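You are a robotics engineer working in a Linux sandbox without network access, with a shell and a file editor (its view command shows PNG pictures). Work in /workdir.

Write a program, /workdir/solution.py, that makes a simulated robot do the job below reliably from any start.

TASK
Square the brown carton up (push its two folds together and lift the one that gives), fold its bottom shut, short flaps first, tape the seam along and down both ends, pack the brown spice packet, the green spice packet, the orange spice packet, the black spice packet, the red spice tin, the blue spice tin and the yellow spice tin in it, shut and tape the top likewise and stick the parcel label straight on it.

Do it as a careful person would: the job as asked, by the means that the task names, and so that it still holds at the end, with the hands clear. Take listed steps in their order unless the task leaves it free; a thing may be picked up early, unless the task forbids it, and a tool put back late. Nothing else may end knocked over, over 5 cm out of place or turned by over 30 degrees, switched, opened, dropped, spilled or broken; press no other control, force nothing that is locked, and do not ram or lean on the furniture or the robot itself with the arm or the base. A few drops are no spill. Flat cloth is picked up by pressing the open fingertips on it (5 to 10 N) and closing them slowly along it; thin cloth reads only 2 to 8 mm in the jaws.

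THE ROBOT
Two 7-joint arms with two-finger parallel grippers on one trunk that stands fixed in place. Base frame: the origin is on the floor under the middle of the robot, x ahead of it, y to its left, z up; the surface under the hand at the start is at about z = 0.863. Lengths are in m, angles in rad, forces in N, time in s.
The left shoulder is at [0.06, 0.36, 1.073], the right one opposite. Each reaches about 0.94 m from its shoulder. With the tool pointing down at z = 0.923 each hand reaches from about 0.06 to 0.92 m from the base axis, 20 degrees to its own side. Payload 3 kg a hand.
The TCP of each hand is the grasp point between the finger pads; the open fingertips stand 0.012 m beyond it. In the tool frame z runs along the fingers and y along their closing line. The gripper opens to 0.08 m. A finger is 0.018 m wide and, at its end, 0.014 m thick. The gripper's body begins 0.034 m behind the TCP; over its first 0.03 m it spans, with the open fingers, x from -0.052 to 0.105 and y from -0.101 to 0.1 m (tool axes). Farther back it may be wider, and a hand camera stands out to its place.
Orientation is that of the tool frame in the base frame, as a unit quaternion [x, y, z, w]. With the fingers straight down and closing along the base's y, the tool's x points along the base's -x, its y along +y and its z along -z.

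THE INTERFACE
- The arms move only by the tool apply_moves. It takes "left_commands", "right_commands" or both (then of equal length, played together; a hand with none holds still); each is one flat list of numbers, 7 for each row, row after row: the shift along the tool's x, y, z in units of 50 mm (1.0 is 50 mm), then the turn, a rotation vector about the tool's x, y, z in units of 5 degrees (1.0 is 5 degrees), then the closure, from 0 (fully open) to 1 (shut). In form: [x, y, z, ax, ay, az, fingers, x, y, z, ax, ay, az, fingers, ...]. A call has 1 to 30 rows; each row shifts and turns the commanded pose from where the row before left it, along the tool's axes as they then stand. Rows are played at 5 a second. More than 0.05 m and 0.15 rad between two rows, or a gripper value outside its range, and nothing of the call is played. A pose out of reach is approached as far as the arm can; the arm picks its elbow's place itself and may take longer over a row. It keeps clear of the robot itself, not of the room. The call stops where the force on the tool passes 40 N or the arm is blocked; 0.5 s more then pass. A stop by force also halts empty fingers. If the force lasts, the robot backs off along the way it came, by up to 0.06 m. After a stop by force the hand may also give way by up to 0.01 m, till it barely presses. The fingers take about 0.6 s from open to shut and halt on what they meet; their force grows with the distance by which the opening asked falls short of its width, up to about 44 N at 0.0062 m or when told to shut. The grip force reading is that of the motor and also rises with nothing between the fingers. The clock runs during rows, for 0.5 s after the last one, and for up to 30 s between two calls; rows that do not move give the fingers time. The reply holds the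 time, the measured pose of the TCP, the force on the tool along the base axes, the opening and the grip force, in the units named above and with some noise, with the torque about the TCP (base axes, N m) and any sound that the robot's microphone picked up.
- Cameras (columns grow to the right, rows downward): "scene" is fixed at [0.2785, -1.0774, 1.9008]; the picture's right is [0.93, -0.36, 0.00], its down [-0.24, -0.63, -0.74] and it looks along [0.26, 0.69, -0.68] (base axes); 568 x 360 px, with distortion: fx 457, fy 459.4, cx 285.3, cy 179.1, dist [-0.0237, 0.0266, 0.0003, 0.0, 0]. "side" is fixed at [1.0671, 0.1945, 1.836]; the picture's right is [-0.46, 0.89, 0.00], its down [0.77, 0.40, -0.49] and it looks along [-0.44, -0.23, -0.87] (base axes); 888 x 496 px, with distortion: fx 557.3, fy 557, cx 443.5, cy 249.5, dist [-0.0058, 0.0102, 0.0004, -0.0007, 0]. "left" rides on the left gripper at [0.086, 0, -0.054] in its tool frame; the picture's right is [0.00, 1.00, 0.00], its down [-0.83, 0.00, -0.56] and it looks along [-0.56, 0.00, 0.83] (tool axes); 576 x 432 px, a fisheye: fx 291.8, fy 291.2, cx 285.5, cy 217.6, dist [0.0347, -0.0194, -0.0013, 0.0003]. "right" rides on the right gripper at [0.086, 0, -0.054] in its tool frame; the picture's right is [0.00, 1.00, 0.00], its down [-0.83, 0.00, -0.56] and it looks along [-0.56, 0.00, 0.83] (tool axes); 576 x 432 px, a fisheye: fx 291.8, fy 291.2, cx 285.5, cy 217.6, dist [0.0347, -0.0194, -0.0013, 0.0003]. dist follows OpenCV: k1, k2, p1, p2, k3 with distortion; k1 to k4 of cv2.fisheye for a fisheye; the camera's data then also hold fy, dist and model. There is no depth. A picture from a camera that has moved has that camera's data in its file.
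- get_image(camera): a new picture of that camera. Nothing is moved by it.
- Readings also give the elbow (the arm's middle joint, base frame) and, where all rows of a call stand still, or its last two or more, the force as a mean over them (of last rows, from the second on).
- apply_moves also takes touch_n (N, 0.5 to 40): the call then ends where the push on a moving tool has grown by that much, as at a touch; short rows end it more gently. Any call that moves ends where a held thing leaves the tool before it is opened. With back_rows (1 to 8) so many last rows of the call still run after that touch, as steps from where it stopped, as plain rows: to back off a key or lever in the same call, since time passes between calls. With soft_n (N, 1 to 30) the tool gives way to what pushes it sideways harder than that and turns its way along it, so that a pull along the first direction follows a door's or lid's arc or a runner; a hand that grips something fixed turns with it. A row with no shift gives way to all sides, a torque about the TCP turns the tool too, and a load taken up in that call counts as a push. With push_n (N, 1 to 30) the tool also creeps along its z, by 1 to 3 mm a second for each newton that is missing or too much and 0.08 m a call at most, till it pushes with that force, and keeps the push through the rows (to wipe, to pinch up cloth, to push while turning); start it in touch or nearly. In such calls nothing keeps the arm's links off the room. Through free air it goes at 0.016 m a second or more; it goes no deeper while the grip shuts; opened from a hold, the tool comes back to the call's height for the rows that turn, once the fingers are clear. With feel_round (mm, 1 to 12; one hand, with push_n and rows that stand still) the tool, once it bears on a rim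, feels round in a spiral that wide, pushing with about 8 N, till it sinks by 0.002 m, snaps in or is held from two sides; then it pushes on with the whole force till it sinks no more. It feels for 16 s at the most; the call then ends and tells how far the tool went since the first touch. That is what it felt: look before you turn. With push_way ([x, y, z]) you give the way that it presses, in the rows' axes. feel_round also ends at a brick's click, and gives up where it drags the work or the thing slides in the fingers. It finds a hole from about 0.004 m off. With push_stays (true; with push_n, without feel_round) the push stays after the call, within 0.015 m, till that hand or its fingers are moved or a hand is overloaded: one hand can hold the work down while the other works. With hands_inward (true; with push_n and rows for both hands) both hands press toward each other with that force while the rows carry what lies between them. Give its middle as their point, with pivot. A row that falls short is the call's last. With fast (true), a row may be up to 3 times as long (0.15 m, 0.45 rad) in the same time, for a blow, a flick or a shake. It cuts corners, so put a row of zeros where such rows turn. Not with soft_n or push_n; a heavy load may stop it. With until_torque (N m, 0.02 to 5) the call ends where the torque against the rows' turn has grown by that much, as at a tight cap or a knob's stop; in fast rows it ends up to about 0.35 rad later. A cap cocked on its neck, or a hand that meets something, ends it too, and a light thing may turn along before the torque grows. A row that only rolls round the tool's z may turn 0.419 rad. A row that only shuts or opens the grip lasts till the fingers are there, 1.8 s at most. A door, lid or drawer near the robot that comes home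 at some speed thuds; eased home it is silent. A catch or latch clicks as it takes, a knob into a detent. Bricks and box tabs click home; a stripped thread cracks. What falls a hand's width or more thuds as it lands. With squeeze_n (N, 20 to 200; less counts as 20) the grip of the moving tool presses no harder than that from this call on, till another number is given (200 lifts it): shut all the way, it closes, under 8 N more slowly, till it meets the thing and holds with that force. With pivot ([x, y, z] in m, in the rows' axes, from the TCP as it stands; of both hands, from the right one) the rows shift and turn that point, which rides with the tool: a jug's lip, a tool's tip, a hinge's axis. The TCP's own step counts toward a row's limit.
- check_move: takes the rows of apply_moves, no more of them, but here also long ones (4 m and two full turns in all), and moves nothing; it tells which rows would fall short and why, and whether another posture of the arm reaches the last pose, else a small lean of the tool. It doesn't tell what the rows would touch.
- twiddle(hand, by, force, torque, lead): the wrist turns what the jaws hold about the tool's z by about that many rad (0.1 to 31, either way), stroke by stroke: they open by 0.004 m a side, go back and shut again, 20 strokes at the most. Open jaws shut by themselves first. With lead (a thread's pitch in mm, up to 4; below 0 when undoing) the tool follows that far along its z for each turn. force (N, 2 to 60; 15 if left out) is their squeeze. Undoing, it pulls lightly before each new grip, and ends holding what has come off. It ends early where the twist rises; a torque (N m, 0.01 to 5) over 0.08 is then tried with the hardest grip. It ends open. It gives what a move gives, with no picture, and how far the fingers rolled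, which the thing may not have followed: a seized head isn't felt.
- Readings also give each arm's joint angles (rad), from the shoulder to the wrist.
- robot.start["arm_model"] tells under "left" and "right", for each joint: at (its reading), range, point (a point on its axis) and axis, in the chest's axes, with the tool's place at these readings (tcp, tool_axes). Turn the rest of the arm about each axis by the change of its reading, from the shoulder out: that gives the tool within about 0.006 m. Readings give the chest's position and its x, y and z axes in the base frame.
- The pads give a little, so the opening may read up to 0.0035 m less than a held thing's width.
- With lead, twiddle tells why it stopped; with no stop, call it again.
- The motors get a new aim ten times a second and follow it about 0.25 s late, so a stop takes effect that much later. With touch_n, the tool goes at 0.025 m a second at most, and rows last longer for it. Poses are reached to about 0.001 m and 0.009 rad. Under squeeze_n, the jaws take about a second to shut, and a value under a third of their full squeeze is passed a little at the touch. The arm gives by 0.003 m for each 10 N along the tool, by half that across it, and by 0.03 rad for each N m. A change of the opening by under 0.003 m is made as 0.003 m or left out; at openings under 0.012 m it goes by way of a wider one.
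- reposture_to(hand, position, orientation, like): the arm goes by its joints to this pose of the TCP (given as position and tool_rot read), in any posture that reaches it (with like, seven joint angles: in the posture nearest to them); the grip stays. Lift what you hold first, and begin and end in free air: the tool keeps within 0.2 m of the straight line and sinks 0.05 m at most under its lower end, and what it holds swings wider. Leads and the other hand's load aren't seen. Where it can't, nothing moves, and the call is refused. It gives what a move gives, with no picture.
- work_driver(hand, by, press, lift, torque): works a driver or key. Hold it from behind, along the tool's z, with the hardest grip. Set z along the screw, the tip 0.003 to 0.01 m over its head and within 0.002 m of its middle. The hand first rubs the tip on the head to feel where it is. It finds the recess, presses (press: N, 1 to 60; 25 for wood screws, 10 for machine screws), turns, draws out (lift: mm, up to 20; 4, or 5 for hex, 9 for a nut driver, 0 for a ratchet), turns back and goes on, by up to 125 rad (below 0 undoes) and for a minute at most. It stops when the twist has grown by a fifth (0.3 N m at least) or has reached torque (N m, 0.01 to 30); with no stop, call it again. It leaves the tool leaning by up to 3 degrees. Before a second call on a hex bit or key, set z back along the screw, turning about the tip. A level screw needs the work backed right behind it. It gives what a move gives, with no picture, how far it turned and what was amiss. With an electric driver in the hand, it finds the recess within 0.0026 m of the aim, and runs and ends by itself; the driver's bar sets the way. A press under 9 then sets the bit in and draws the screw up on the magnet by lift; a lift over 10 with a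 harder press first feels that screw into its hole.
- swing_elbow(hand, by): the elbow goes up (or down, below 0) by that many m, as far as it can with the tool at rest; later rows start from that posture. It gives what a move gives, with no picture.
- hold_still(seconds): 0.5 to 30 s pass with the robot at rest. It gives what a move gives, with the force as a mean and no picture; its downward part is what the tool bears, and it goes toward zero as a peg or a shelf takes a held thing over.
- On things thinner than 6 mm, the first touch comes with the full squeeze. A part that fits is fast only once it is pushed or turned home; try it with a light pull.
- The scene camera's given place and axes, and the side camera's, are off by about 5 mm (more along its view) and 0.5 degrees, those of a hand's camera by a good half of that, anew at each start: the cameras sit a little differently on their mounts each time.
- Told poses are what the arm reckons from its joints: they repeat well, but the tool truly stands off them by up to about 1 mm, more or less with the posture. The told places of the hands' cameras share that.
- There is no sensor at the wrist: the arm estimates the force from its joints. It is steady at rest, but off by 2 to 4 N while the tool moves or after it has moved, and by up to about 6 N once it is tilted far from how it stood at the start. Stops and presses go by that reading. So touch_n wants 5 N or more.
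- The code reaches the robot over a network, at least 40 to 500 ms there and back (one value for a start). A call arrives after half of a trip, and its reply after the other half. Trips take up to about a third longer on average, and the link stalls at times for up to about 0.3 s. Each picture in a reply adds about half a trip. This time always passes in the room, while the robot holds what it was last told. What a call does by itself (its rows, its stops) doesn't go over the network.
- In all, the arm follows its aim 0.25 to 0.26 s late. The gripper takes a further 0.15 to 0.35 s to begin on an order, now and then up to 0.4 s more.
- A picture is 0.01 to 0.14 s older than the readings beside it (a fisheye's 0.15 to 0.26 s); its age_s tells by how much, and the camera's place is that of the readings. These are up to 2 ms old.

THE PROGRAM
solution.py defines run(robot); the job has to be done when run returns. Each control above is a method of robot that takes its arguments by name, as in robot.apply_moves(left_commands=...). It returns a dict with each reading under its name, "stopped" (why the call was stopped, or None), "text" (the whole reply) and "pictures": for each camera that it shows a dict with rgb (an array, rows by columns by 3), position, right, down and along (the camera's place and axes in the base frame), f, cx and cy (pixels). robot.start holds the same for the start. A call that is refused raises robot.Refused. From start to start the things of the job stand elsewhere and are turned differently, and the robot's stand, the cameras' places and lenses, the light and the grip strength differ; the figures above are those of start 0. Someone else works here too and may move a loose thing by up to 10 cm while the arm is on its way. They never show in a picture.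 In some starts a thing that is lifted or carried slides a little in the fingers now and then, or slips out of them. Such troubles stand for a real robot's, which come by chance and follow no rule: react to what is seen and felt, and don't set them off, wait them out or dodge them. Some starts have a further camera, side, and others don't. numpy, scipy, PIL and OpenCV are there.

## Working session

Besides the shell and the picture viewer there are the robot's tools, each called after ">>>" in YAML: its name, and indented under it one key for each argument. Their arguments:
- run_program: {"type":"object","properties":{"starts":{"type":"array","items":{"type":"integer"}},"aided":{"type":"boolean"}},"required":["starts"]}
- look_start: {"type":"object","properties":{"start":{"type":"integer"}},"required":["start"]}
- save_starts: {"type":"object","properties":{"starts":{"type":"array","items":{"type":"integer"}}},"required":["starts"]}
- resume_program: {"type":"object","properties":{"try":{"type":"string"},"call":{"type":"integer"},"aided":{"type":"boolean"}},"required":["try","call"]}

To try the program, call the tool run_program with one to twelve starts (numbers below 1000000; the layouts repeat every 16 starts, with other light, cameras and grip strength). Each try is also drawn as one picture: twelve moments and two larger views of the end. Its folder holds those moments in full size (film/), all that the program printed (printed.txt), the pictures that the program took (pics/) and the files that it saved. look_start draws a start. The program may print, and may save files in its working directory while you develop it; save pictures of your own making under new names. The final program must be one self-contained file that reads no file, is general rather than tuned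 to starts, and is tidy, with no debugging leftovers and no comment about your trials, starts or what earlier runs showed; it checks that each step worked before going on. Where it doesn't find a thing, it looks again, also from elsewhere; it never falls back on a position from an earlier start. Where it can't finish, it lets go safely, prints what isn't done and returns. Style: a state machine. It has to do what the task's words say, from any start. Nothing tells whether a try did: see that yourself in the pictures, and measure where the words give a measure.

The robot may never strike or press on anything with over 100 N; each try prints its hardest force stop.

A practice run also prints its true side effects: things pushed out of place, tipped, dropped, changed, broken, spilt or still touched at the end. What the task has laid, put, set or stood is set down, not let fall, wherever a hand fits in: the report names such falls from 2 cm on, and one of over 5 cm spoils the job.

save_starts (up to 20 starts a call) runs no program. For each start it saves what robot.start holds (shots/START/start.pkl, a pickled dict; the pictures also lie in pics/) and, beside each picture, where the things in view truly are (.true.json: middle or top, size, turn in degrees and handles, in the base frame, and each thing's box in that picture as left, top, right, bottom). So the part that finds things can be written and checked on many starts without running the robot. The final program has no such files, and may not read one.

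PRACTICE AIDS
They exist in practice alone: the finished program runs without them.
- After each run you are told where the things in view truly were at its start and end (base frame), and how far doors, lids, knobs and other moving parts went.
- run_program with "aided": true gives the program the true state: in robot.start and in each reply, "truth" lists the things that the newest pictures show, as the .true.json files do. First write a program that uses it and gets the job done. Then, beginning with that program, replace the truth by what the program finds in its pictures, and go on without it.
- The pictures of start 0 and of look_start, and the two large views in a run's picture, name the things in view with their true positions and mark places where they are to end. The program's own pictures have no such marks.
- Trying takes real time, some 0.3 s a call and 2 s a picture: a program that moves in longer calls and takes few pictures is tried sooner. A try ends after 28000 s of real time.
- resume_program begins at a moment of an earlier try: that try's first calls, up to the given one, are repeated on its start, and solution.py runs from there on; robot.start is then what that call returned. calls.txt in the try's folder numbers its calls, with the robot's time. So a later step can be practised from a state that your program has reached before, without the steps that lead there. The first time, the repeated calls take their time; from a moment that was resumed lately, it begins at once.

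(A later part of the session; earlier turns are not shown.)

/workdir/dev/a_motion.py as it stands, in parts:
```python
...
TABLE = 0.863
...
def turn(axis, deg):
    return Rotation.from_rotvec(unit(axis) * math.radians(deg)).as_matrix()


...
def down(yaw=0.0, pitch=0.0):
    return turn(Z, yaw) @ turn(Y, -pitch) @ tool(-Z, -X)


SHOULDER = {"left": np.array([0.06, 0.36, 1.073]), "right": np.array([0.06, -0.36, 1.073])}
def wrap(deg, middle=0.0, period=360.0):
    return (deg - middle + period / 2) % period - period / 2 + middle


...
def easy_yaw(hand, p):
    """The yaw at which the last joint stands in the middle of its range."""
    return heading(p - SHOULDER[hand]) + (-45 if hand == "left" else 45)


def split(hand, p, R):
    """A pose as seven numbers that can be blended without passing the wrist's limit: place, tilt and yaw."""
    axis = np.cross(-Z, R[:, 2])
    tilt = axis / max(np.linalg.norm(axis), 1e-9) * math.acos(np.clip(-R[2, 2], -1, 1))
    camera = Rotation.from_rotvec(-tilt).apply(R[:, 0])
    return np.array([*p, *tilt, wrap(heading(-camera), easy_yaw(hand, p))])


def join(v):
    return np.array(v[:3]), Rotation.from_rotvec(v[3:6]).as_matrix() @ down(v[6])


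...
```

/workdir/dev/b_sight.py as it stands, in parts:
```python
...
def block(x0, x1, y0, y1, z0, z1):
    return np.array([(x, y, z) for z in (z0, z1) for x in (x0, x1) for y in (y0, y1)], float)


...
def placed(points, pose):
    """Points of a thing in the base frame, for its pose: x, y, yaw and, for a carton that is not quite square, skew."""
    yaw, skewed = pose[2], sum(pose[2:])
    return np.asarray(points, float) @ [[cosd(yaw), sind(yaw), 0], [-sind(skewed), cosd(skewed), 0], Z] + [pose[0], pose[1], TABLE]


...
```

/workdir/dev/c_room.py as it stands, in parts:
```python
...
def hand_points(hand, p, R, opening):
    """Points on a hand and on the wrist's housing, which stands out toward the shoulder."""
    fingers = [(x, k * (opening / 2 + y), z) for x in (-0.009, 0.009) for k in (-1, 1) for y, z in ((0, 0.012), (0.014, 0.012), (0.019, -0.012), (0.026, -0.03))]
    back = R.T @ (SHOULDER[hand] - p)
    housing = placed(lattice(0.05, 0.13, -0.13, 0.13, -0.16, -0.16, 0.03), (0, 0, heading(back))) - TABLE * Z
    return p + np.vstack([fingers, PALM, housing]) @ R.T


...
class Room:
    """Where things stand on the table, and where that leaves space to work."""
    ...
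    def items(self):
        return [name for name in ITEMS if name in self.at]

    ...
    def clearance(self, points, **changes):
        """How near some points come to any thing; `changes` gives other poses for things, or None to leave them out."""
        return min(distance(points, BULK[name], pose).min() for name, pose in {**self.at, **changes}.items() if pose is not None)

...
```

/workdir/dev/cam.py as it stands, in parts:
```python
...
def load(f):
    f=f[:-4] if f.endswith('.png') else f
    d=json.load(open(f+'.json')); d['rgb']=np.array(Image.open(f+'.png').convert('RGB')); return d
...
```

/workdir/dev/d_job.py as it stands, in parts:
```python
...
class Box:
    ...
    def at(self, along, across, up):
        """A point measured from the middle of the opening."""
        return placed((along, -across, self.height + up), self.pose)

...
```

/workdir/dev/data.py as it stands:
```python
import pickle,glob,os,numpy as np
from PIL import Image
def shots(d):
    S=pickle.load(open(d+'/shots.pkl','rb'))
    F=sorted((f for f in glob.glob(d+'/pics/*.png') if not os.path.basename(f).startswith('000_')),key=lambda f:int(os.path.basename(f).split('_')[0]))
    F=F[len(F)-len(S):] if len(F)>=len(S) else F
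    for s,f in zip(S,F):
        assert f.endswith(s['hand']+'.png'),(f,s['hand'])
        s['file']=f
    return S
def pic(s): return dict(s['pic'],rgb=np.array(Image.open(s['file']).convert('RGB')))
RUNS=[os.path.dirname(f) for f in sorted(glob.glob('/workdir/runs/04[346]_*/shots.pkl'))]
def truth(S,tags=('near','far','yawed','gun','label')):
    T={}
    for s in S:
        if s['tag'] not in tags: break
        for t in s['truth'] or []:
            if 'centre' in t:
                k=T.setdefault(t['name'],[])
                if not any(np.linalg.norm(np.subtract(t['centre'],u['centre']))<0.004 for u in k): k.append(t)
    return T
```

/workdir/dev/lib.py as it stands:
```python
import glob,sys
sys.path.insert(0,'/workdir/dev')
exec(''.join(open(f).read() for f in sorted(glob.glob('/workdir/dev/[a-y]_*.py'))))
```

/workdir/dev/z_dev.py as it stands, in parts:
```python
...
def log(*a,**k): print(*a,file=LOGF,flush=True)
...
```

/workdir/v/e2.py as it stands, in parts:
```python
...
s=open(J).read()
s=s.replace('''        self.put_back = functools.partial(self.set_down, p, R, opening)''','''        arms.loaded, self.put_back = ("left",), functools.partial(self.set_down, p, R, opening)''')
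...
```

```bash
cd /workdir && python3 - <<'E'
import re,glob,json,pickle,os
# end-wall pass: the last two roll calls before the left hand lifts
for d in sorted(glob.glob('runs/09[457]_*')):
    L=open(d+'/log.txt').read().split('\n'); R={}
    for l in open(d+'/readings.txt'):
        r=json.loads(l); R[r['n']]=r
    out=[]
    for i,l in enumerate(L):
        m=re.match(r'#(\d+) .* R\(([-\d.]+),([-\d.]+),([-\d.]+)\) F\(([-\d.]+),([-\d.]+),([-\d.]+)\)',l)
        if m and 'L(' not in l and R.get(int(m[1]),{}).get('tag')=='tape' and i+2<len(L) and re.match(r'#\d+ .* L\(',L[i+2]) and ' R(' in L[i+1] and float(m[2])<0.62 and abs(float(m[3])-0.02)<0.05 and 'o0.02' in l:
            n=int(m[1]); z=float(m[4])
            m2=re.match(r'#(\d+) .* R\(([-\d.]+),([-\d.]+),([-\d.]+)\) F\(([-\d.]+)',L[i+1]); m0=re.match(r'#(\d+) .* R\(([-\d.]+),([-\d.]+),([-\d.]+)\) F\(([-\d.]+)',L[i-1])
            if m2 and float(m2[4])>z+0.08: out.append('z%.2f Fx%.1f(free %.1f) g%.0f %s'%(z,float(m[5]),float(m0[5]),R[n]['right_grip_force'],'rip' if 'rip' in l else '---'))
    print(d[5:],' | '.join(out))
E
```

```text
094_start48 z1.11 Fx-5.8(free 0.5) g40 rip | z1.02 Fx-5.7(free 0.6) g40 rip
094_start49 z1.11 Fx-2.9(free 2.5) g39 rip | z1.03 Fx-2.4(free 2.8) g40 rip
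094_start50 z1.11 Fx-6.8(free -0.5) g43 rip
094_start51 z1.11 Fx-6.8(free -0.8) g44 rip | z1.03 Fx-6.9(free 0.2) g44 rip
094_start52 z1.11 Fx-4.7(free -1.0) g40 rip | z1.03 Fx-4.7(free -0.3) g40 rip
094_start53 z1.11 Fx-7.4(free -0.2) g44 rip | z1.03 Fx-7.5(free -0.8) g44 rip
094_start54 z1.11 Fx-9.2(free -2.3) g44 rip | z1.03 Fx-7.3(free -3.0) g44 rip
094_start55 z1.11 Fx-3.8(free -0.3) g27 rip | z1.03 Fx-2.7(free 1.6) g27 rip
095_start56 z1.11 Fx-6.3(free 0.0) g39 rip | z1.03 Fx-5.1(free 1.0) g39 rip
095_start57 z1.11 Fx-4.1(free -0.5) g22 rip | z1.03 Fx-3.1(free -1.5) g22 rip
095_start58 z1.11 Fx-6.3(free -2.4) g29 rip | z1.03 Fx-8.1(free -2.7) g29 rip
095_start59 z1.11 Fx-0.5(free 4.3) g26 rip | z1.03 Fx0.2(free 4.0) g26 rip
095_start60 z1.11 Fx-4.6(free 1.8) g45 rip | z1.03 Fx-4.9(free 1.2) g45 rip
095_start61 z1.11 Fx-5.5(free -1.1) g41 rip | z1.03 Fx-4.8(free 0.0) g41 rip
095_start62 z1.11 Fx-6.8(free 0.3) g38 rip | z1.03 Fx-5.5(free -0.2) g38 rip
095_start63 z1.11 Fx-5.9(free -0.3) g40 rip | z1.03 Fx-7.0(free -1.2) g40 rip
097_start64 z1.11 Fx-2.9(free 2.7) g28 rip | z1.03 Fx0.2(free 2.8) g28 rip
097_start65 z1.11 Fx-7.6(free -1.7) g42 rip | z1.03 Fx-6.8(free -1.8) g42 rip
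097_start66 
097_start67 z1.11 Fx-4.1(free 2.6) g45 rip | z1.03 Fx-4.8(free 1.1) g45 rip
097_start68 z1.11 Fx-5.3(free 0.9) g43 rip | z1.03 Fx-4.9(free 0.8) g43 rip
097_start69 z1.11 Fx-9.1(free -4.5) g42 rip | z1.03 Fx-11.3(free -4.3) g42 rip
097_start70 z1.11 Fx-1.7(free 1.5) g21 rip | z1.03 Fx-3.1(free 1.1) g21 --- | z1.03 Fx-1.0(free 0.8) g21 --- | z1.03 Fx-1.6(free 2.0) g21 --- | z1.03 Fx-1.2(free 0.9) g21 rip
097_start71 z1.11 Fx-6.7(free -1.0) g42 rip | z1.02 Fx-6.9(free -0.7) g42 rip
```

```bash
cd /workdir && python3 - <<'E'
import re,glob,json,numpy as np
A=[];B=[]
for d in sorted(glob.glob('runs/09[457]_*')):
    R=[json.loads(l) for l in open(d+'/readings.txt')]; T={int(m[1]):m[2] for m in re.finditer(r'^#(\d+) (.*)$',open(d+'/log.txt').read(),re.M)}
    for r in R:
        t=T.get(r['n'],'')
        if r['tag']=='tape' and 'L(' in t and 'R(' not in t:
            p=r['left_position']
            if abs(p[1]-0.2)<0.012 and abs(p[0]-0.52)<0.015: A.append(round((1.185 if p[2]>1.13 else 1.101)-p[2],4))
            if abs(p[1]-0.081)<0.008 and r['left_ft_force'][2]<14 and 'swing' not in t: B.append((round((1.079 if p[2]>1.03 else 0.995)-p[2],3),round(r['left_ft_force'][2])))
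print(np.percentile(A,[0,10,50,90,100]),len(A)); print(sorted(B))
E
cat dev/kin.py | head -40
```

```text
[-0.1274   0.01524  0.0165   0.0176   0.0181 ] 49
[(0.012, -2), (0.012, 1), (0.012, 2), (0.012, 3), (0.012, 3), (0.012, 3), (0.012, 4), (0.012, 4), (0.012, 4), (0.012, 4), (0.012, 5), (0.012, 5), (0.012, 5), (0.012, 6), (0.012, 6), (0.012, 6), (0.012, 6), (0.012, 6), (0.012, 6), (0.012, 6), (0.012, 6), (0.012, 6), (0.012, 6), (0.012, 6), (0.012, 7), (0.012, 7), (0.012, 7), (0.012, 8), (0.012, 8), (0.012, 8), (0.012, 8), (0.012, 10), (0.012, 10), (0.012, 10), (0.012, 10), (0.012, 10), (0.013, 2), (0.013, 3), (0.013, 4), (0.013, 5), (0.013, 6), (0.013, 6), (0.013, 6), (0.013, 6), (0.013, 6), (0.013, 6), (0.013, 7), (0.013, 7)]
import pickle,numpy as np,math
from scipy.spatial.transform import Rotation as Ro
_s=pickle.load(open('/workdir/shots/12/start.pkl','rb'))
CH=np.array(_s['chest position'])
def rot(a,t):
    x,y,z=a; c,s=math.cos(t),math.sin(t); C=1-c
    return np.array([[c+x*x*C,x*y*C-z*s,x*z*C+y*s],[y*x*C+z*s,c+y*y*C,y*z*C-x*s],[z*x*C-y*s,z*y*C+x*s,c+z*z*C]])
class Arm:
    def __init__(s,h):
        m=_s['arm_model'][h]; s.at=np.array(m['at']); s.ax=np.array(m['axis']); s.ax/=np.linalg.norm(s.ax,axis=1)[:,None]
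        s.pt=np.array(m['point'])+CH; s.tcp=np.array(m['tcp'])+CH; s.R=Ro.from_matrix(np.array(m['tool_axes']).T).as_matrix(); s.rg=np.array(m['range']); s.h=h
    def fk(s,q):
        R=np.eye(3); t=np.zeros(3); P=[];A=[]
        for i in range(7):
            P.append(R@s.pt[i]+t); A.append(R@s.ax[i])
            Q=rot(s.ax[i],q[i]-s.at[i]); t=t+R@(s.pt[i]-Q@s.pt[i]); R=R@Q
        return R@s.tcp+t,R@s.R,np.array(P),np.array(A)
    def ik(s,p,R,q,it=60,pull=0.0):
        q=np.array(q,float); mid=s.rg.mean(1); half=(s.rg[:,1]-s.rg[:,0])/2
        for k in range(it):
            c,C,P,A=s.fk(q); e=np.r_[p-c,0.3*Ro.from_matrix(R@C.T).as_rotvec()]
            if np.linalg.norm(e)<2e-4 and (pull==0 or k>10): return q,True
            J=np.r_[np.cross(A,c-P).T,0.3*A.T]; Ji=J.T@np.linalg.inv(J@J.T+1e-4*np.eye(6))
            d=Ji@e
            if pull and k<10:
                u=(q-mid)/half; d+=(np.eye(7)-Ji@J)@(-pull*u**7)
            m=np.abs(d).max(); q=np.clip(q+d*min(1,0.4/max(m,1e-9)),s.rg[:,0],s.rg[:,1])
        return q,np.linalg.norm(e)<1e-3
    def margin(s,q): return np.minimum(q-s.rg[:,0],s.rg[:,1]-q).min()
    def sols(s,p,R,n=40,seed=0):
        g=np.random.default_rng(seed); o=[]
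        for _ in range(n):
            q,ok=s.ik(p,R,g.uniform(s.rg[:,0],s.rg[:,1]),pull=0.3)
            if ok: o.append(q)
        return sorted(o,key=lambda q:-s.margin(q))
    def show(s,q):
        c,C,P,A=s.fk(q); return 'q=%s m=%.2f elb=%s wr=%s'%(np.round(q,2).tolist(),s.margin(q),np.round(P[3],2).tolist(),np.round(P[4],2).tolist())
ARM={h:Arm(h) for h in('left','right')}
def follow(h,poses,q,pull=0.2):
    a=ARM[h]; o=[]
```

```bash
cd /workdir && cat > v/t25.py <<'E'
exec(open('/workdir/dev/ov.py').read())
S=pickle.load(open('/workdir/runs/097_start66/states.pkl','rb')); s=S[-1]
room=Room(); room.at=dict(s['at']); room.corner=s['corner']; print({k:np.round(v,3) for k,v in room.at.items() if k in('green','leaflet','orange')})
def stretch(p,R):
    w=p-0.21*R[:,2]-SHOULDER['left']; a=w@R[:,2]; return math.hypot(np.linalg.norm(w-a*R[:,2])-0.088,a)
tips=block(-0.009, 0.009, -0.014, 0.014, 0.012, 0.012); out=[]
for off in (0,0.013):
  best=[]
  for yaw,pitch,roll in itertools.product(range(0,360,10),(-14,0,14),range(-50,51,5)):
    R=down(yaw,pitch)@turn(X,roll); c=tips@R.T
    p=placed((-off,0,0.039),room.at['green'])-c[c[:,2]<c[:,2].min()+0.001].mean(0)
    pts=np.vstack([hand_points('left',p-b*R[:,2],R,0) for b in (0,0.03)])
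    sp=min(room.clearance(pts,green=None),2*(pts[:,2].min()-TABLE)); tr=split('left',p,R)[6]-easy_yaw('left',p)
    if sp>0.004 and abs(tr)<153: best.append((round(stretch(p,R),4),yaw,pitch,roll,round(sp,3)))
  print(off,sorted(best)[:5])
best=[]
pose=room.at['green']
for twist,pitch,roll,offset in itertools.product(range(0,360,15),range(-60,61,10),range(-50,51,10),(0,0.02,-0.02,0.028,-0.028)):
    if abs(wrap(twist,0,180))>30: continue
    R=down(pose[2]+twist,pitch)@turn(X,roll); p=placed((offset,0,0.028),pose)
    if stretch(p,R)>0.73: continue
    pts=np.vstack([hand_points('left',p-b*R[:,2],R,0.08) for b in (0,0.03)])
    sp=min(room.clearance(pts,green=None),2*(pts[:,2].min()-TABLE))
    best.append((round(stretch(p,R),4),twist,pitch,roll,offset,round(sp,3)))
print(sorted(best)[:6]); print(sorted(b for b in best if b[-1]>0)[:6])
E
python3 v/t25.py
```

```text
{'leaflet': array([ 0.842, -0.132, -2.028]), 'green': array([  0.993,   0.185, 153.109]), 'orange': array([ 0.819,  0.233, -5.741])}
0 [(0.7364, 70, 14, 50, np.float64(0.006)), (0.7364, 250, -14, -50, np.float64(0.006)), (0.7365, 90, -14, 50, np.float64(0.006)), (0.7365, 270, 14, -50, np.float64(0.006)), (0.7368, 80, -14, 50, np.float64(0.006))]
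0.013 [(0.7488, 70, 14, 50, np.float64(0.006)), (0.7488, 250, -14, -50, np.float64(0.006)), (0.7489, 270, 14, -50, np.float64(0.006)), (0.7491, 80, -14, 50, np.float64(0.006)), (0.7491, 260, 14, -50, np.float64(0.006))]
[(0.7128, 0, -60, 30, 0.028, np.float64(-0.135)), (0.7128, 15, -60, -10, 0.028, np.float64(-0.103)), (0.7128, 30, -60, 0, 0.028, np.float64(-0.098)), (0.7128, 150, 40, -50, 0.028, np.float64(-0.105)), (0.7128, 165, 50, -40, 0.028, np.float64(-0.106)), (0.7128, 165, 50, -30, 0.028, np.float64(-0.062))]
[(0.7142, 0, -50, 10, 0.028, np.float64(0.002)), (0.7218, 0, -50, 10, 0.02, np.float64(0.004)), (0.7221, 15, -50, 0, 0.02, np.float64(0.002)), (0.7231, 0, -40, 10, 0.028, np.float64(0.012)), (0.7231, 30, -40, -10, 0.028, np.float64(0.012)), (0.7245, 15, -40, 0, 0.028, np.float64(0.022))]
```

```bash
cd /workdir && wc -l dev/[a-z]_*.py && cat dev/a_motion.py
```

```text
  199 dev/a_motion.py
  280 dev/b_sight.py
  308 dev/c_room.py
  893 dev/d_job.py
  115 dev/z_dev.py
 1795 total
import collections
import contextlib
import functools
import itertools
import math
import numpy as np
import cv2
from scipy.optimize import least_squares, minimize
from scipy.spatial.transform import Rotation

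X, Y, Z = np.eye(3)
HANDS = ("left", "right")
SIDE = {"left": 1, "right": -1}
TABLE = 0.863


def sind(a):
    return math.sin(math.radians(a))


def cosd(a):
    return math.cos(math.radians(a))


def unit(v):
    v = np.asarray(v, float)
    return v / np.linalg.norm(v)


def turn(axis, deg):
    return Rotation.from_rotvec(unit(axis) * math.radians(deg)).as_matrix()


def tool(along, camera):
    """Tool axes with the fingers pointing along `along` and the camera on the side `camera`."""
    z = unit(along)
    x = unit(np.asarray(camera, float) - z * np.dot(camera, z))
    return np.column_stack([x, np.cross(z, x), z])


def down(yaw=0.0, pitch=0.0):
    return turn(Z, yaw) @ turn(Y, -pitch) @ tool(-Z, -X)


SHOULDER = {"left": np.array([0.06, 0.36, 1.073]), "right": np.array([0.06, -0.36, 1.073])}


def wrap(deg, middle=0.0, period=360.0):
    return (deg - middle + period / 2) % period - period / 2 + middle


def heading(v):
    return math.degrees(math.atan2(v[1], v[0]))


def easy_yaw(hand, p):
    """The yaw at which the last joint stands in the middle of its range."""
    return heading(p - SHOULDER[hand]) + (-45 if hand == "left" else 45)


def split(hand, p, R):
    """A pose as seven numbers that can be blended without passing the wrist's limit: place, tilt and yaw."""
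    axis = np.cross(-Z, R[:, 2])
    tilt = axis / max(np.linalg.norm(axis), 1e-9) * math.acos(np.clip(-R[2, 2], -1, 1))
    camera = Rotation.from_rotvec(-tilt).apply(R[:, 0])
    return np.array([*p, *tilt, wrap(heading(-camera), easy_yaw(hand, p))])


def join(v):
    return np.array(v[:3]), Rotation.from_rotvec(v[3:6]).as_matrix() @ down(v[6])


def duration(a, b, speed, spin):
    """Seconds from one pose to another. Near the table the hand sinks slowly enough to stop in time."""
    sinking = (a[0][2] - b[0][2]) / 0.08 if b[0][2] < TABLE + 0.25 else 0
    return max(np.linalg.norm(b[0] - a[0]) / speed, Rotation.from_matrix(a[1].T @ b[1]).magnitude() / spin, sinking)


class Trouble(Exception):
    """A step did not go as planned."""


class Slipped(Trouble):
    """The jaws have lost what they held."""


class Arms:
    """Plays paths on one or both hands and keeps track of what they were last told.

    A path is a list of steps (position, axes, opening); what is None or left out stays as it is."""

    def __init__(self, robot):
        self.robot, self.last = robot, robot.start
        self.told_opening = {h: min(self.opening(h), 0.08) for h in HANDS}
        self.aim = {h: self.pose(h) for h in HANDS}
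        self.heard, self.loaded = "", ()

    def pose(self, hand):
        return np.array(self.last[hand + "_position"], float), Rotation.from_quat(self.last[hand + "_tool_rot"]).as_matrix()

    def force(self, hand):
        return np.array(self.last[hand + "_ft_force"], float)

    def opening(self, hand):
        return self.last[hand + "_opening"]

    def filled(self, hand, path):
        steps = [(*self.aim[hand], self.told_opening[hand])]
        for step in path:
            steps.append(tuple(old if new is None else new for old, new in itertools.zip_longest(steps[-1], step)))
        return [(np.asarray(p, float), R, opening) for p, R, opening in steps]

    def move(self, speed=0.15, spin=0.65, **options):
        """Plays the paths given as left= and right=. Tells whether a touch that was asked for ended them."""
        paths = {h: self.filled(h, options.pop(h)) for h in HANDS if h in options}
        rows = {h: [] for h in paths}
        for legs in zip(*(zip(path, path[1:]) for path in paths.values())):
            n = max(1, math.ceil(5 * max(duration(a, b, speed, spin) for a, b in legs) - 1e-6))
            for h, ((p, R, _), (q, Q, opening)) in zip(paths, legs):
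                step = Rotation.from_matrix(R.T @ Q).as_rotvec() / n
                for _ in range(n):
                    rows[h].append([*(R.T @ (q - p) / n / 0.05), *np.degrees(step) / 5, np.clip(1 - opening / 0.08, 0, 1)])
                    R = R @ Rotation.from_rotvec(step).as_matrix()
        for i in range(0, len(rows[next(iter(rows))]), 30):
            self.last = self.robot.apply_moves(**{h + "_commands": np.ravel(rows[h][i:i + 30]).tolist() for h in rows}, **options)
            self.heard += " ".join(line for line in self.last["text"].splitlines() if "heard" in line)
            if self.last["stopped"]:
                break
        stopped = self.last["stopped"]
        short = "push_n" not in options and any(np.linalg.norm(self.pose(h)[0] - path[-1][0]) > 0.02 for h, path in paths.items())
        for h, path in paths.items():
            self.aim[h] = self.pose(h) if stopped or short or "push_n" in options else path[-1][:2]
            self.told_opening[h] = path[-1][2]
        if stopped and "as much as was asked" in stopped:
            return True
        if stopped and "left the tool" in stopped:
            self.loaded = tuple(h for h in self.loaded if f"({h} hand)" not in stopped)
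            raise Slipped("the held thing has slipped out")
        if stopped or short:
            raise Trouble(stopped or "a pose was out of reach")
        return False

    def wait(self, seconds):
        self.last = self.robot.hold_still(seconds=seconds)

    def sweep(self, poses, keys, speed=0.15, spin=0.65, **options):
        """Moves through `keys`; `poses` turns the numbers of a key, or any blend of two, into a step for each hand."""
        keys = np.array(keys, float).reshape(len(keys), -1)
        steps = [poses(*keys[0])]
        for a, b in zip(keys, keys[1:]):
            fine = [poses(*key) for key in np.linspace(a, b, 9)]
            seconds = 8 * max(duration(u[h], v[h], speed, spin) for u, v in zip(fine, fine[1:]) for h in u)
            steps += [poses(*key) for key in np.linspace(a, b, max(1, math.ceil(seconds * 5.05)) + 1)[1:]]
        return self.move(speed, spin, **{h: [step[h] for step in steps] for h in steps[0]}, **options)

    def travel(self, speed=0.22, spin=0.72, **paths):
        """Like move, for free air: turns each hand the way round that its wrist allows, and lets it settle."""
        keys = np.hstack([[[*split(h, p, R), opening] for p, R, opening in self.filled(h, [*path, (), ()])] for h, path in paths.items()])
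        self.sweep(lambda *v: {h: (*join(v[8 * i:8 * i + 7]), v[8 * i + 7]) for i, h in enumerate(paths)}, keys, speed, spin)

    def press(self, hand, way, newtons, rows=8):
        """Pushes along `way` and keeps that push until the hand is next moved."""
        self.move(**{hand: [()] * rows}, push_n=newtons, push_way=(self.aim[hand][1].T @ unit(way)).tolist(), push_stays=True)

    def raise_elbow(self, hand):
        """An elbow that has sagged would be in the other arm's way, and it makes the wrist's housing dip."""
        p, R = self.pose(hand)
        sideways = unit(np.cross(p - 0.21 * R[:, 2] - SHOULDER[hand], Z))
        if abs((self.last[hand + "_elbow"] - SHOULDER[hand]) @ sideways) > 0.03:
            self.last = self.robot.swing_elbow(hand=hand, by=0.15)

    def unwind(self, hand):
        """High over the table: sets the elbow back on top where the joints of the upper arm have wound up."""
        (p, R), joints = self.aim[hand], self.last[hand + "_joint angles"]
        if abs(joints[2]) > 0.4 and p[2] > TABLE + 0.27:
            like = [math.radians(heading(p - 0.21 * R[:, 2] - SHOULDER[hand])), -0.3, 0, 2, 0, 1.3, joints[6]]
            with contextlib.suppress(self.robot.Refused):
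                self.last = self.robot.reposture_to(hand=hand, position=p.tolist(), orientation=Rotation.from_matrix(R).as_quat().tolist(), like=like)
                self.aim[hand] = self.pose(hand)

    def trim(self, *hands):
        """In free air: takes out whatever lies between where the hands were told to be and where they are."""
        goals = {h: [self.aim[h]] * 2 for h in hands}
        self.aim.update({h: self.pose(h) for h in hands})
        self.move(**goals)

    def shut(self, *hands, newtons=200):
        self.move(**{h: [(None, None, 0.0)] * 5 for h in hands}, squeeze_n=newtons)

    def check_grip(self, hand, least):
        if self.opening(hand) < least:
            self.loaded = ()
            raise Slipped("there is nothing in the fingers")

    def lower(self):
        """Lowers the load until it stands on something."""
        depth = min(self.aim[h][0][2] for h in self.loaded) - TABLE - 0.02
        self.move(**{h: [(self.aim[h][0] - depth * Z,)] for h in self.loaded}, touch_n=6)
        self.loaded = ()
```

```bash
cd /workdir && sed -n 1,420p dev/d_job.py
```

```text
# ---------------------------------------------------------------- poses of the hands at the carton

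# The height of the upper long creases: bottom up on the open top flaps, and upright on the shut bottom.
CREASE = {"bottom": 0.187, "top": 0.103}


class Box:
    """The standing carton. Its seam runs along d, toward the left hand's end; s points to the left hand's side."""

    def __init__(self, pose, height):
        self.pose, self.height = np.array(pose, float), height
        self.d = turn(Z, pose[2]) @ X
        self.s = np.cross(self.d, Z)

    def at(self, along, across, up):
        """A point measured from the middle of the opening."""
        return placed((along, -across, self.height + up), self.pose)

    def stands_at(self, goal, slack=1.5):
        return math.dist(self.pose[:2], goal[:2]) < 0.01 * slack and abs(self.pose[2] - goal[2]) < 3 * slack

    def pinch(self, k, up):
        """Fingers astride the upper edge of a short flap. Each hand keeps to its own side, so that the arms don't meet."""
        return self.at(k * HALF_L, k * 0.02, FLAP - 0.004 + up), tool(-Z * cosd(10) - k * self.s * sind(10), k * self.s)

    def short_flap(self, k, inside, up):
        """Open hand at one end, with its inner fingertip that far inside the wall and over the crease."""
        tilt = 0 if k > 0 else np.interp(up, [0.05, 0.1], [0, 14])
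        R = tool(-Z * cosd(tilt) + k * self.d * sind(tilt), k * self.s)
        inward = R[:, 1] * np.sign(R[:, 1] @ (-k * self.d))
        return self.at(k * (HALF_L - inside), 0, up - 0.0035) - 0.047 * inward - 0.012 * R[:, 2], R, 0.08

    def long_flap(self, k, inside, up, along=0.0):
        """Open hand at one side, with both fingertips that far inside the wall and over the crease."""
        R = tool(-Z * cosd(30) - k * self.s * sind(30), k * self.s)
        return self.at(along, k * (HALF_W - inside), up) - R @ [-0.009, 0, 0.012], R, 0.08

    def corner(self, k, end, gap, up):
        """Open fingers astride an upright edge, that far from its two walls."""
        outward = unit(end * self.d + k * self.s)
        return self.at(end * 0.1215, k * HALF_W, up + 0.012) + (1.414 * gap - 0.031) * outward, tool(-Z, outward), 0.08

    def astride(self, up, opening):
        """One fingertip on each long flap, near the left hand's end of the seam."""
        R = tool(-Z * cosd(20) - self.d * sind(20), self.d)
        return self.at(0.075, 0, up) - R @ [0.009, 0, 0.012], R, opening

    def roller(self, along, up, lean, across=0.0):
        """The hand that has the gun's roller there, with the handle leading by `lean`."""
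        ex, ey = -Z * cosd(lean) - self.d * sind(lean), -self.d * cosd(lean) + Z * sind(lean)
        G = np.column_stack([ex, ey, np.cross(ex, ey)])
        return self.at(along, across, up) + G @ (GUN_GRIP - ROLLER), G @ GUN_TOOL

    def gun_aside(self, along, height):
        """The hand on the right of the carton, that high over the table, with the gun on its edge and level."""
        return self.at(along, -0.27, height - self.height), self.roller(0, 0, 90)[1]

    def ends(self):
        """Places from which each hand's camera sees one end wall and the top."""
        return {h: (self.at(0.225 * k, 0.2 * k, 0.15), self.pose[2] + 35 + 90 * k, 45) for h, k in SIDE.items()}

    def tape_seen(self, near, far):
        """Every 2 cm up one end, along the seam and down the other: how much stronger or glossier the colour is there than beside it."""
        def gain(view, along, up):
            across = np.array([[self.at(along, s, up) for s in row] for row in ((-0.012, -0.004, 0.004, 0.012), (-0.05, -0.04, 0.04, 0.05))])
            on, beside = view.sample(view.saturation + np.log(view.value + 0.02) / 2, across).mean(1)
            return np.nan_to_num(on - beside)
        return ([gain(far, -0.1235, up) for up in (-0.03, -0.012)] + [gain(near, 0.1235, up) for up in (-0.012, -0.03)]
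                + [max(gain(view, along, 0.003) for view in (far, near)) for along in np.linspace(-0.11, 0.11, 12)])

    def flank(self, k, gap, height, roll, tilt):
        """Open fingertips against a long wall, at that height over the table."""
        R = tool(-k * self.s, turn(self.s, roll) @ -Z) @ turn(Y, tilt)
        return self.at(0, k * (0.089 + gap + 0.009 * abs(sind(tilt))), height - self.height) - 0.012 * R[:, 2], R, 0.08

    def inside(self, lane, along, height):
        """The hand within the carton, in one of the two lanes that its camera leaves it. Leaning gets it farther along."""
        tilt = np.interp(along, [-0.022, -0.016, 0.016, 0.028], [-4, 0, 0, 15])
        return self.at(along, lane * 0.027, height - self.height), tool(-Z * cosd(tilt) + self.d * sind(tilt), -lane * self.s)


def camera_pose(eye, yaw, pitch):
    """The hand's pose for a camera at `eye` whose clear view is centred that far from straight down."""
    R = down(yaw, pitch - 20)
    return eye - R @ [0.086, 0, -0.054], R


def above(hand, p, R, height):
    """The pose at that height over the table that is nearest to this one."""
    return reachable(hand, np.array([*p[:2], TABLE + height]), R), R


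def pinching(tip, way, pitch):
    """A hand whose fingertips meet there, one over the other, pointing along `way` and down."""
    R = tool(way * cosd(pitch) - Z * sind(pitch), np.cross(way, Z))
    return tip - 0.012 * R[:, 2], R


# ---------------------------------------------------------------- the job

# Places of the cameras, each as (eye, yaw, pitch).
LOOKOUTS = [
    {"left": ((0.40, 0.24, 1.33), 0, 3), "right": ((0.40, -0.28, 1.33), 0, 3)},
    {"left": ((0.62, 0.20, 1.29), 0, 22), "right": ((0.58, -0.40, 1.29), 0, 16)},
    {"left": ((0.55, 0.36, 1.29), -100, 11), "right": ((0.55, -0.42, 1.29), 100, 11)},
    {"left": ((0.72, 0.42, 1.25), -60, 12), "right": ((0.50, -0.58, 1.27), 20, 20)},
]
BESIDE = {"left": ((0.53, 0.31, 1.33), -90, 42), "right": ((0.53, -0.31, 1.33), 90, 42)}
SEEN = 0.14
# The tape gun is heavy, so it travels low, by way of this place over the bare table.
GATE = np.array([0.5, -0.32, TABLE + 0.11])
# The places in each lane in turn: the end that an item goes to, and how far from the middle its inner side is pushed.
SLOTS = {1: [(-1, 0.07), (1, 0.073), (1, 0.029)], -1: [(-1, 0.066), (1, 0.066)]}


class Job:
    """Each state does one step, checks it and names the next. A state that meets trouble is begun again."""

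    def __init__(self, robot):
        self.robot, self.arms, self.room = robot, Arms(robot), Room()
        self.mounts, self.views = dict.fromkeys(HANDS, np.zeros(6)), []
        self.path = self.tube = self.box = self.gun_home = self.put_back = None
        self.side, self.packed, self.lifted, self.attempt = "bottom", set(), set(), 0
        self.slots = {lane: list(slots) for lane, slots in SLOTS.items()}

    def run(self, state="survey"):
        visits = collections.Counter()
        while state != "done":
            step = state, self.side, len(self.packed)
            visits[step] += 1
            if self.attempt > 7 or visits[step] > 30:
                print(f"Not done: the step '{state}' ({self.side}, {len(self.packed)} items packed) and all that follows it.")
                return
            try:
                state, self.attempt = getattr(self, state)(), 0
            except (Trouble, self.robot.Refused) as trouble:
                print(f"{state}: {trouble}")
                self.attempt += 1
                self.let_go()

    def let_go(self):
        """Sets down what the hands hold, and draws them clear."""
        arms = self.arms

        def back_off(hand):
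            p, R = arms.aim[hand]
            back = p - 0.04 * R[:, 2]
            arms.move(**{hand: [(None, None, min(arms.opening(hand) + 0.015, 0.08))] * 3 + [(back,)]}, speed=0.06)

        def rise(hand):
            p, R = arms.aim[hand]
            arms.move(**{hand: [above(hand, p, R, max(p[2] - TABLE, 0.28))]})

        def attempt(action, *hands):
            arms.aim = {h: arms.pose(h) for h in HANDS}
            with contextlib.suppress(Trouble, self.robot.Refused):
                action(*hands)

        for action in (self.put_back, self.put_back, arms.lower):
            if arms.loaded:
                attempt(action)
        arms.loaded = ()
        for action, hand in itertools.product((back_off, rise), HANDS):
            attempt(action, hand)

    def both(self, path, **options):
        return self.arms.move(**{h: path(k) for h, k in SIDE.items()}, **options)

    # ------------------------------------------------------------ looking

    def view(self, hand):
        picture = self.robot.get_image(camera=hand)["pictures"][hand]
        return View(picture, hand, self.arms.opening(hand), self.mounts[hand])

    def look(self, places):
        self.arms.travel(**{h: [(*camera_pose(*place), 0.08)] for h, place in places.items()})
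        views = [self.view(h) for h in places]
        for h in places:
            self.arms.unwind(h)
        return views

    def find(self, views, names, least=SEEN):
        """Notes where these things are, and returns those that the views don't show. Of two items that fit one place, the likelier has it."""
        room, missing = self.room, list(names)
        for view in views:
            view.screen = room.at.get("open")

        def best_fit(name):
            forms = [name, *FALLEN.get(name, ())] if name in self.lifted else [name]
            return max(((*search(views, SHAPES[form], YAWS[name], room.region(name, missing)), form) for form in forms), key=lambda fit: fit[1])

        for group in ([name for name in names if name not in ITEMS], [name for name in names if name in ITEMS]):
            for name, (pose, score, form) in sorted({name: best_fit(name) for name in group}.items(), key=lambda fit: -fit[1][1]):
                if any(math.dist(pose[:2], room.at[other][:2]) < 0.03 for other in room.items() if other not in missing):
                    pose, score, form = best_fit(name)
                if score > least * (1 if name in ITEMS else 1.3):
                    room.at[name], room.form[name] = pose, form
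                    missing.remove(name)
        return missing

    def find_again(self, hand, names):
        """Looks for these things with one hand's camera, and at last with the other's too."""
        self.views = views = []
        for places in [{hand: places[hand]} for places in LOOKOUTS] + LOOKOUTS[:2]:
            views += self.look(places)
            if len(views) > 1 and not (names := self.find(views, names)):
                return
        raise Trouble("can't find: " + ", ".join(names))

    def confirm(self, hand, name, within, least=1.7 * SEEN):
        """Measures a thing anew from where the hand is."""
        pose, score = refine([self.view(hand)], SHAPES[self.room.form[name]], self.room.at[name])
        if score < least or math.dist(pose[:2], self.room.at[name][:2]) > within:
            raise Trouble(f"not where it was: {name}")
        return pose

    def find_carton(self, shapes, near, first=BESIDE):
        """The pose of the carton and the key of the shape that fits it best."""
        self.views = views = []
        for places in (first, LOOKOUTS[0]):
            views += self.look(places)
            fits = [(*refine(views, shape, np.array(near, float), 0.03), key) for key, shape in shapes.items()]
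            if max(fit[1] for fit in fits) < 2 * SEEN:
                where = np.linalg.norm(AREA[..., :2] - near[:2], axis=-1) < 0.2
                fits += [(*search(views, shape, near[2] + np.arange(-81, 91, 9), where), key) for key, shape in shapes.items()]
            pose, score, key = max(fits, key=lambda fit: fit[1])
            if score > 1.5 * SEEN:
                return pose, key
        raise Trouble("can't find the carton")

    def find_box(self, *angles, first=BESIDE):
        """Measures the standing carton anew, and returns the one of these angles that its long flaps are nearest to."""
        height = CREASE[self.side]
        pose, angle = self.find_carton({angle: standing(height, angle) for angle in angles}, np.array([*self.box.pose, 0]), first)
        self.box, self.room.at["open"] = Box(pose[:3], height), pose[:3]
        return angle

    def survey(self):
        room, views = self.room, []
        for places in LOOKOUTS:
            views += self.look(places)
            if len(views) < 6:
                continue
            self.mounts = find_mounts(views)
            room.corner = table_corner(views)
            missing = self.find(views, ("flat", *FIXED, *ITEMS))
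            if not missing:
                room.at["flat"], self.gun_home = slotted_end(views, room.at["flat"]), room.at["gun"]
                return "clear"
        raise Trouble("can't find: " + ", ".join(missing))

    # ------------------------------------------------------------ handling items

    def pick(self, name, for_packing):
        """Takes an item up with the left hand, and returns the grasp."""
        arms, room = self.arms, self.room
        p, R, opening = room.grasp(name, room.at[name], for_packing)
        if arms.aim["left"][0][2] < TABLE + 0.28:
            arms.move(left=[above("left", *arms.aim["left"], 0.3)])
        arms.unwind("left")
        arms.travel(left=[(*above("left", p - 0.1 * R[:, 2], R, 0.25), opening), (p - 0.08 * R[:, 2],)])
        pose = self.confirm("left", name, 0.025)
        twist = turn(Z, 0 if name in TINS else wrap(pose[2] - room.at[name][2], 0, 180))
        p, R = twist @ (p - [*room.at[name][:2], 0]) + [*pose[:2], 0], twist @ R
        room.at[name] = np.array([*pose[:2], room.at[name][2] + heading(twist @ X)])
        arms.aim["left"] = arms.pose("left")
        arms.move(left=[(p - 0.07 * R[:, 2], R), (p - 0.04 * R[:, 2],)])
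        if arms.move(left=[(p,)], touch_n=8):
            raise Trouble(f"the hand met something on its way to the {name} item")
        if not self.attempt:  # In the hand's shadow an item may not show at all.
            self.confirm("left", name, 0.015, 0.7 * SEEN)
        arms.shut("left", newtons=20)
        arms.check_grip("left", 0.03)
        self.lifted.add(name)
        arms.loaded, self.put_back = ("left",), functools.partial(self.set_down, p, R, opening)
        arms.move(left=[(p - 0.08 * R[:, 2],)], speed=0.08)
        return p, R, opening

    def set_down(self, p, R, opening):
        """Carries the held item to that pose of the hand."""
        arms, (start, held) = self.arms, self.arms.aim["left"]
        arms.check_grip("left", 0.03)
        height, hover = 0.25 if "open" in self.room.at else 0.105, p - 0.08 * R[:, 2]
        arms.travel(left=[above("left", start, held, height), above("left", hover, held, height), above("left", hover, R, height), (hover,), (p - 0.03 * R[:, 2],)])
        arms.move(left=[(p + 0.001 * Z,)], touch_n=8)
        arms.loaded = ()
        arms.move(left=[(None, None, opening)] * 4 + [(hover,), above("left", hover, R, 0.25)])

    def park(self, name, path=None):
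        """Sets an item out of the way, or first shifts whatever keeps the hand from it."""
        room = self.room
        name = room.first_to_shift(name)
        grasp = room.grasp(name, room.at[name], False)
        if grasp is None or room.parking(name, grasp, path) is None:
            if "open" in room.at and (aside := room.making_way(name)) is not None:
                self.carry(aside)
            else:
                self.drag("left", name, room.dragging(name))
            return self.find_again("left", [name])
        grasp = self.pick(name, False)
        pose, p, R = room.parking(name, grasp, path) or (room.at[name], *grasp[:2])
        self.set_down(p, R, grasp[2])
        room.at[name] = pose

    def drag(self, hand, name, plan):
        """Draws a thing under the fingertips to where it can be grasped."""
        if plan is None:
            raise Trouble(f"there is no room to shift: {name}")
        arms, (p, R, shift) = self.arms, plan
        arms.travel(**{hand: [(*above(hand, p - 0.1 * R[:, 2], R, 0.3), 0.0), (p - 0.08 * R[:, 2],), (p - 0.02 * R[:, 2] + 0.008 * Z,)]})
        arms.trim(hand)
        if arms.move(**{hand: [(p + 0.008 * Z,), (p - 0.012 * Z,)]}, speed=0.015, touch_n=5):
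            p = arms.aim[hand][0]
            arms.move(**{hand: [(), (), (p + shift,)]}, speed=0.045, push_n=7 if name in ITEMS else 12, push_way=(R.T @ -Z).tolist())
        arms.move(**{hand: [(arms.aim[hand][0] + 0.02 * Z - 0.04 * R[:, 2],)]})
        arms.move(**{hand: [above(hand, *arms.aim[hand], 0.3)]})

    # ------------------------------------------------------------ from the flat carton to the standing one

    def clear(self):
        """Shifts one item that is in the way of the work, or that could not be packed from where it lies."""
        room = self.room
        if self.attempt:
            self.find_again("left", ITEMS)
        self.path = room.slide_path()
        if self.path is None:
            raise Trouble("there is no room to square the carton")
        for name in ITEMS:
            alone = {**dict.fromkeys(ITEMS), "flat": None, "open": PACK_AT}
            if room.leeway(rim(name, room.at[name]), self.path) < (0.008 if len(self.path) > 1 else 0) or not room.grasp(name, room.at[name], True, **alone):
                self.park(name, self.path)
                return "clear"
        return "slide" if len(self.path) > 1 else "square"

    def find_flat(self):
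        self.room.at["flat"] = self.find_carton({0: SHAPES["flat"]}, self.room.at["flat"])[0]
        return self.room.at["flat"]

    def slide(self):
        """Draws the flat carton along its path under two fingertips. Small circles on the way let it turn with them."""
        arms, start = self.arms, self.room.at["flat"]
        if math.dist(self.find_flat()[:2], start[:2]) > 0.008:
            return "clear"
        yaw = wrap(self.path[:, 2].mean() + 90, 70, 180) - self.path[:, 2].mean()
        poses = np.vstack([self.path[0], *(np.linspace(a, b, 2 + int(max(abs(b - a) / [0.007, 0.007, 1])))[1:] for a, b in zip(self.path, self.path[1:]))])
        circles = [min(0.007, 0.002 * i, 0.002 * (len(poses) - 1 - i)) * turn(Z, 72 * i) @ X for i in range(len(poses))]
        steps = [(placed((0, 0, 0.0255), pose) + circle, down(pose[2] + yaw)) for pose, circle in zip(poses, circles)]
        arms.travel(right=[(steps[0][0] + 0.15 * Z, steps[0][1], 0.08), (steps[0][0] + 0.02 * Z,)])
        if not arms.move(right=[(steps[0][0] - 0.012 * Z,)], touch_n=6):
            raise Trouble("the hand did not meet the flat carton")
        level = (arms.aim["right"][0][2] - steps[0][0][2]) * Z
        arms.move(right=[()] * 3 + [(p + level, R) for p, R in steps[1:]] + [()] * 2, speed=0.1, push_n=10)
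        arms.move(right=[(arms.aim["right"][0] + 0.15 * Z,)])
        self.room.at["flat"] = self.path[-1]
        self.find_flat()
        return "clear"

    def square(self):
        """Pushes the two folds together and lifts the one that gives, then bends the creases so that it stays open."""
        arms, flat = self.arms, self.find_flat()
        if not self.room.ready(flat):
            return "clear"
        e = turn(Z, flat[2]) @ X
        middle, across = placed((-0.0045, 0, 0), flat), np.cross(Z, e)

        def folds(angle, bite, up=0.0):
            """The hands at the folds for that angle of the walls. Late on, the left fold is lifted to leave its hand room."""
            lift, lean, early = (np.interp(angle, (2, 47, 62, 80, 100, 128), values) for values in
                                 ((0, 0.003, 0.018, 0.05, 0.082, 0.118), (0, 0, 12, 21, 33, 52), (1, 1, 0.5, 0, 0, 0)))
            rock = math.degrees(math.asin(lift / 0.2395))
            left = (0.0375 - 0.2395 * cosd(rock) - 0.012 * cosd(lean) + bite) * e
            left[2] = max(lift + 0.0035 - 0.012 * sind(lean), 0.0135 + min(lift, 0.0015) + 0.009 * sind(lean))
            right = (0.0495 + 0.171 * cosd(angle - rock) - 0.0054 * early - bite) * e
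            right[2] = 0.0015 + 0.171 * sind(angle - rock) + 0.008 * early
            return {"left": (middle + left + up * Z, turn(across, -lean) @ tool(-Z, -e), 0.05),
                    "right": (middle + right + up * Z, turn(across, -6 * early) @ tool(-Z, e), 0.05)}

        arms.travel(**{h: [folds(2, -0.012, up)[h] for up in (0.18, 0.05)] for h in HANDS})
        arms.trim(*HANDS)
        if arms.sweep(folds, [(2, -0.012, 0.05), (2, -0.012, 0)], touch_n=10):
            raise Trouble("a hand met something beside the carton")
        arms.sweep(folds, [(2, -0.012)] + [(2, 0.007)] * 4, speed=0.02)
        squeeze = (arms.force("right") - arms.force("left")) @ e / 2
        if squeeze < 4:
            raise Trouble("the hands are not at the folds")
        bite = 0.007 + (min(25 + 3 * self.attempt, 31) - squeeze) / 2000
        arms.sweep(folds, [(2, 0.007), (2, bite), (2, bite), (5, bite)], speed=0.008)
        arms.sweep(folds, [(5, bite), (9, bite), (14, 0.85 * bite), (21, 0.6 * bite), (28, 0.35 * bite), (47, 0.001)], speed=0.025)
        arms.sweep(folds, [(47, 0.001), (62, 0), (80, 0), (100, 0), (128, 0)], speed=0.04)
        arms.wait(5)
        arms.sweep(folds, [(128, 0), (100, 0), (84, 0)], speed=0.04)
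        (left, _), (right, _) = arms.aim["left"], arms.aim["right"]
        arms.move(right=[(right + 0.03 * e + 0.02 * Z,), (right + 0.03 * e + 0.1 * Z,)], left=[(left - 0.015 * e,), (left - 0.05 * e + 0.02 * Z,)], speed=0.05)
        arms.move(left=[(left - 0.06 * e + 0.22 * Z,)])
        if self.find_tube([*(middle - 0.082 * e)[:2], flat[2]]) < 30:
            raise Trouble("the carton did not open")
        del self.room.at["flat"]
        return "stand"

    def find_tube(self, near):
        """Measures the lying carton anew, and returns the angle of its narrow walls."""
        self.tube, angle = self.find_carton({angle: lying_tube(angle) for angle in (2, *range(35, 100, 7))}, np.array(near))
        return angle

    def stand(self):
        """Takes the lying carton by its two short bottom flaps and stands it on its top."""
        arms, angle = self.arms, self.find_tube(self.tube)
        e = turn(Z, self.tube[2]) @ X
        bottom, middle = np.cross(e, Z), placed((0, 0, 0.089), self.tube)
        R = tool(-bottom - Z, Z)

        def flap(k, angle, back=0.0, up=0.0):
            return middle - k * 0.1215 * e + 0.12 * (e * cosd(angle) + Z * sind(angle)) + (up - 0.0855) * Z + (0.1255 + back) * bottom, R

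        def carrying(t, gap):
            Q = turn(Z, t * wrap(STAND_AT[2] - 180 - self.tube[2])) @ turn(e, -90 * t)
            centre = middle + t * (np.array([*STAND_AT[:2], 0]) - middle)
            centre[2] = TABLE + 0.1355 * sind(90 * t) + 0.089 * cosd(90 * t) + gap
```

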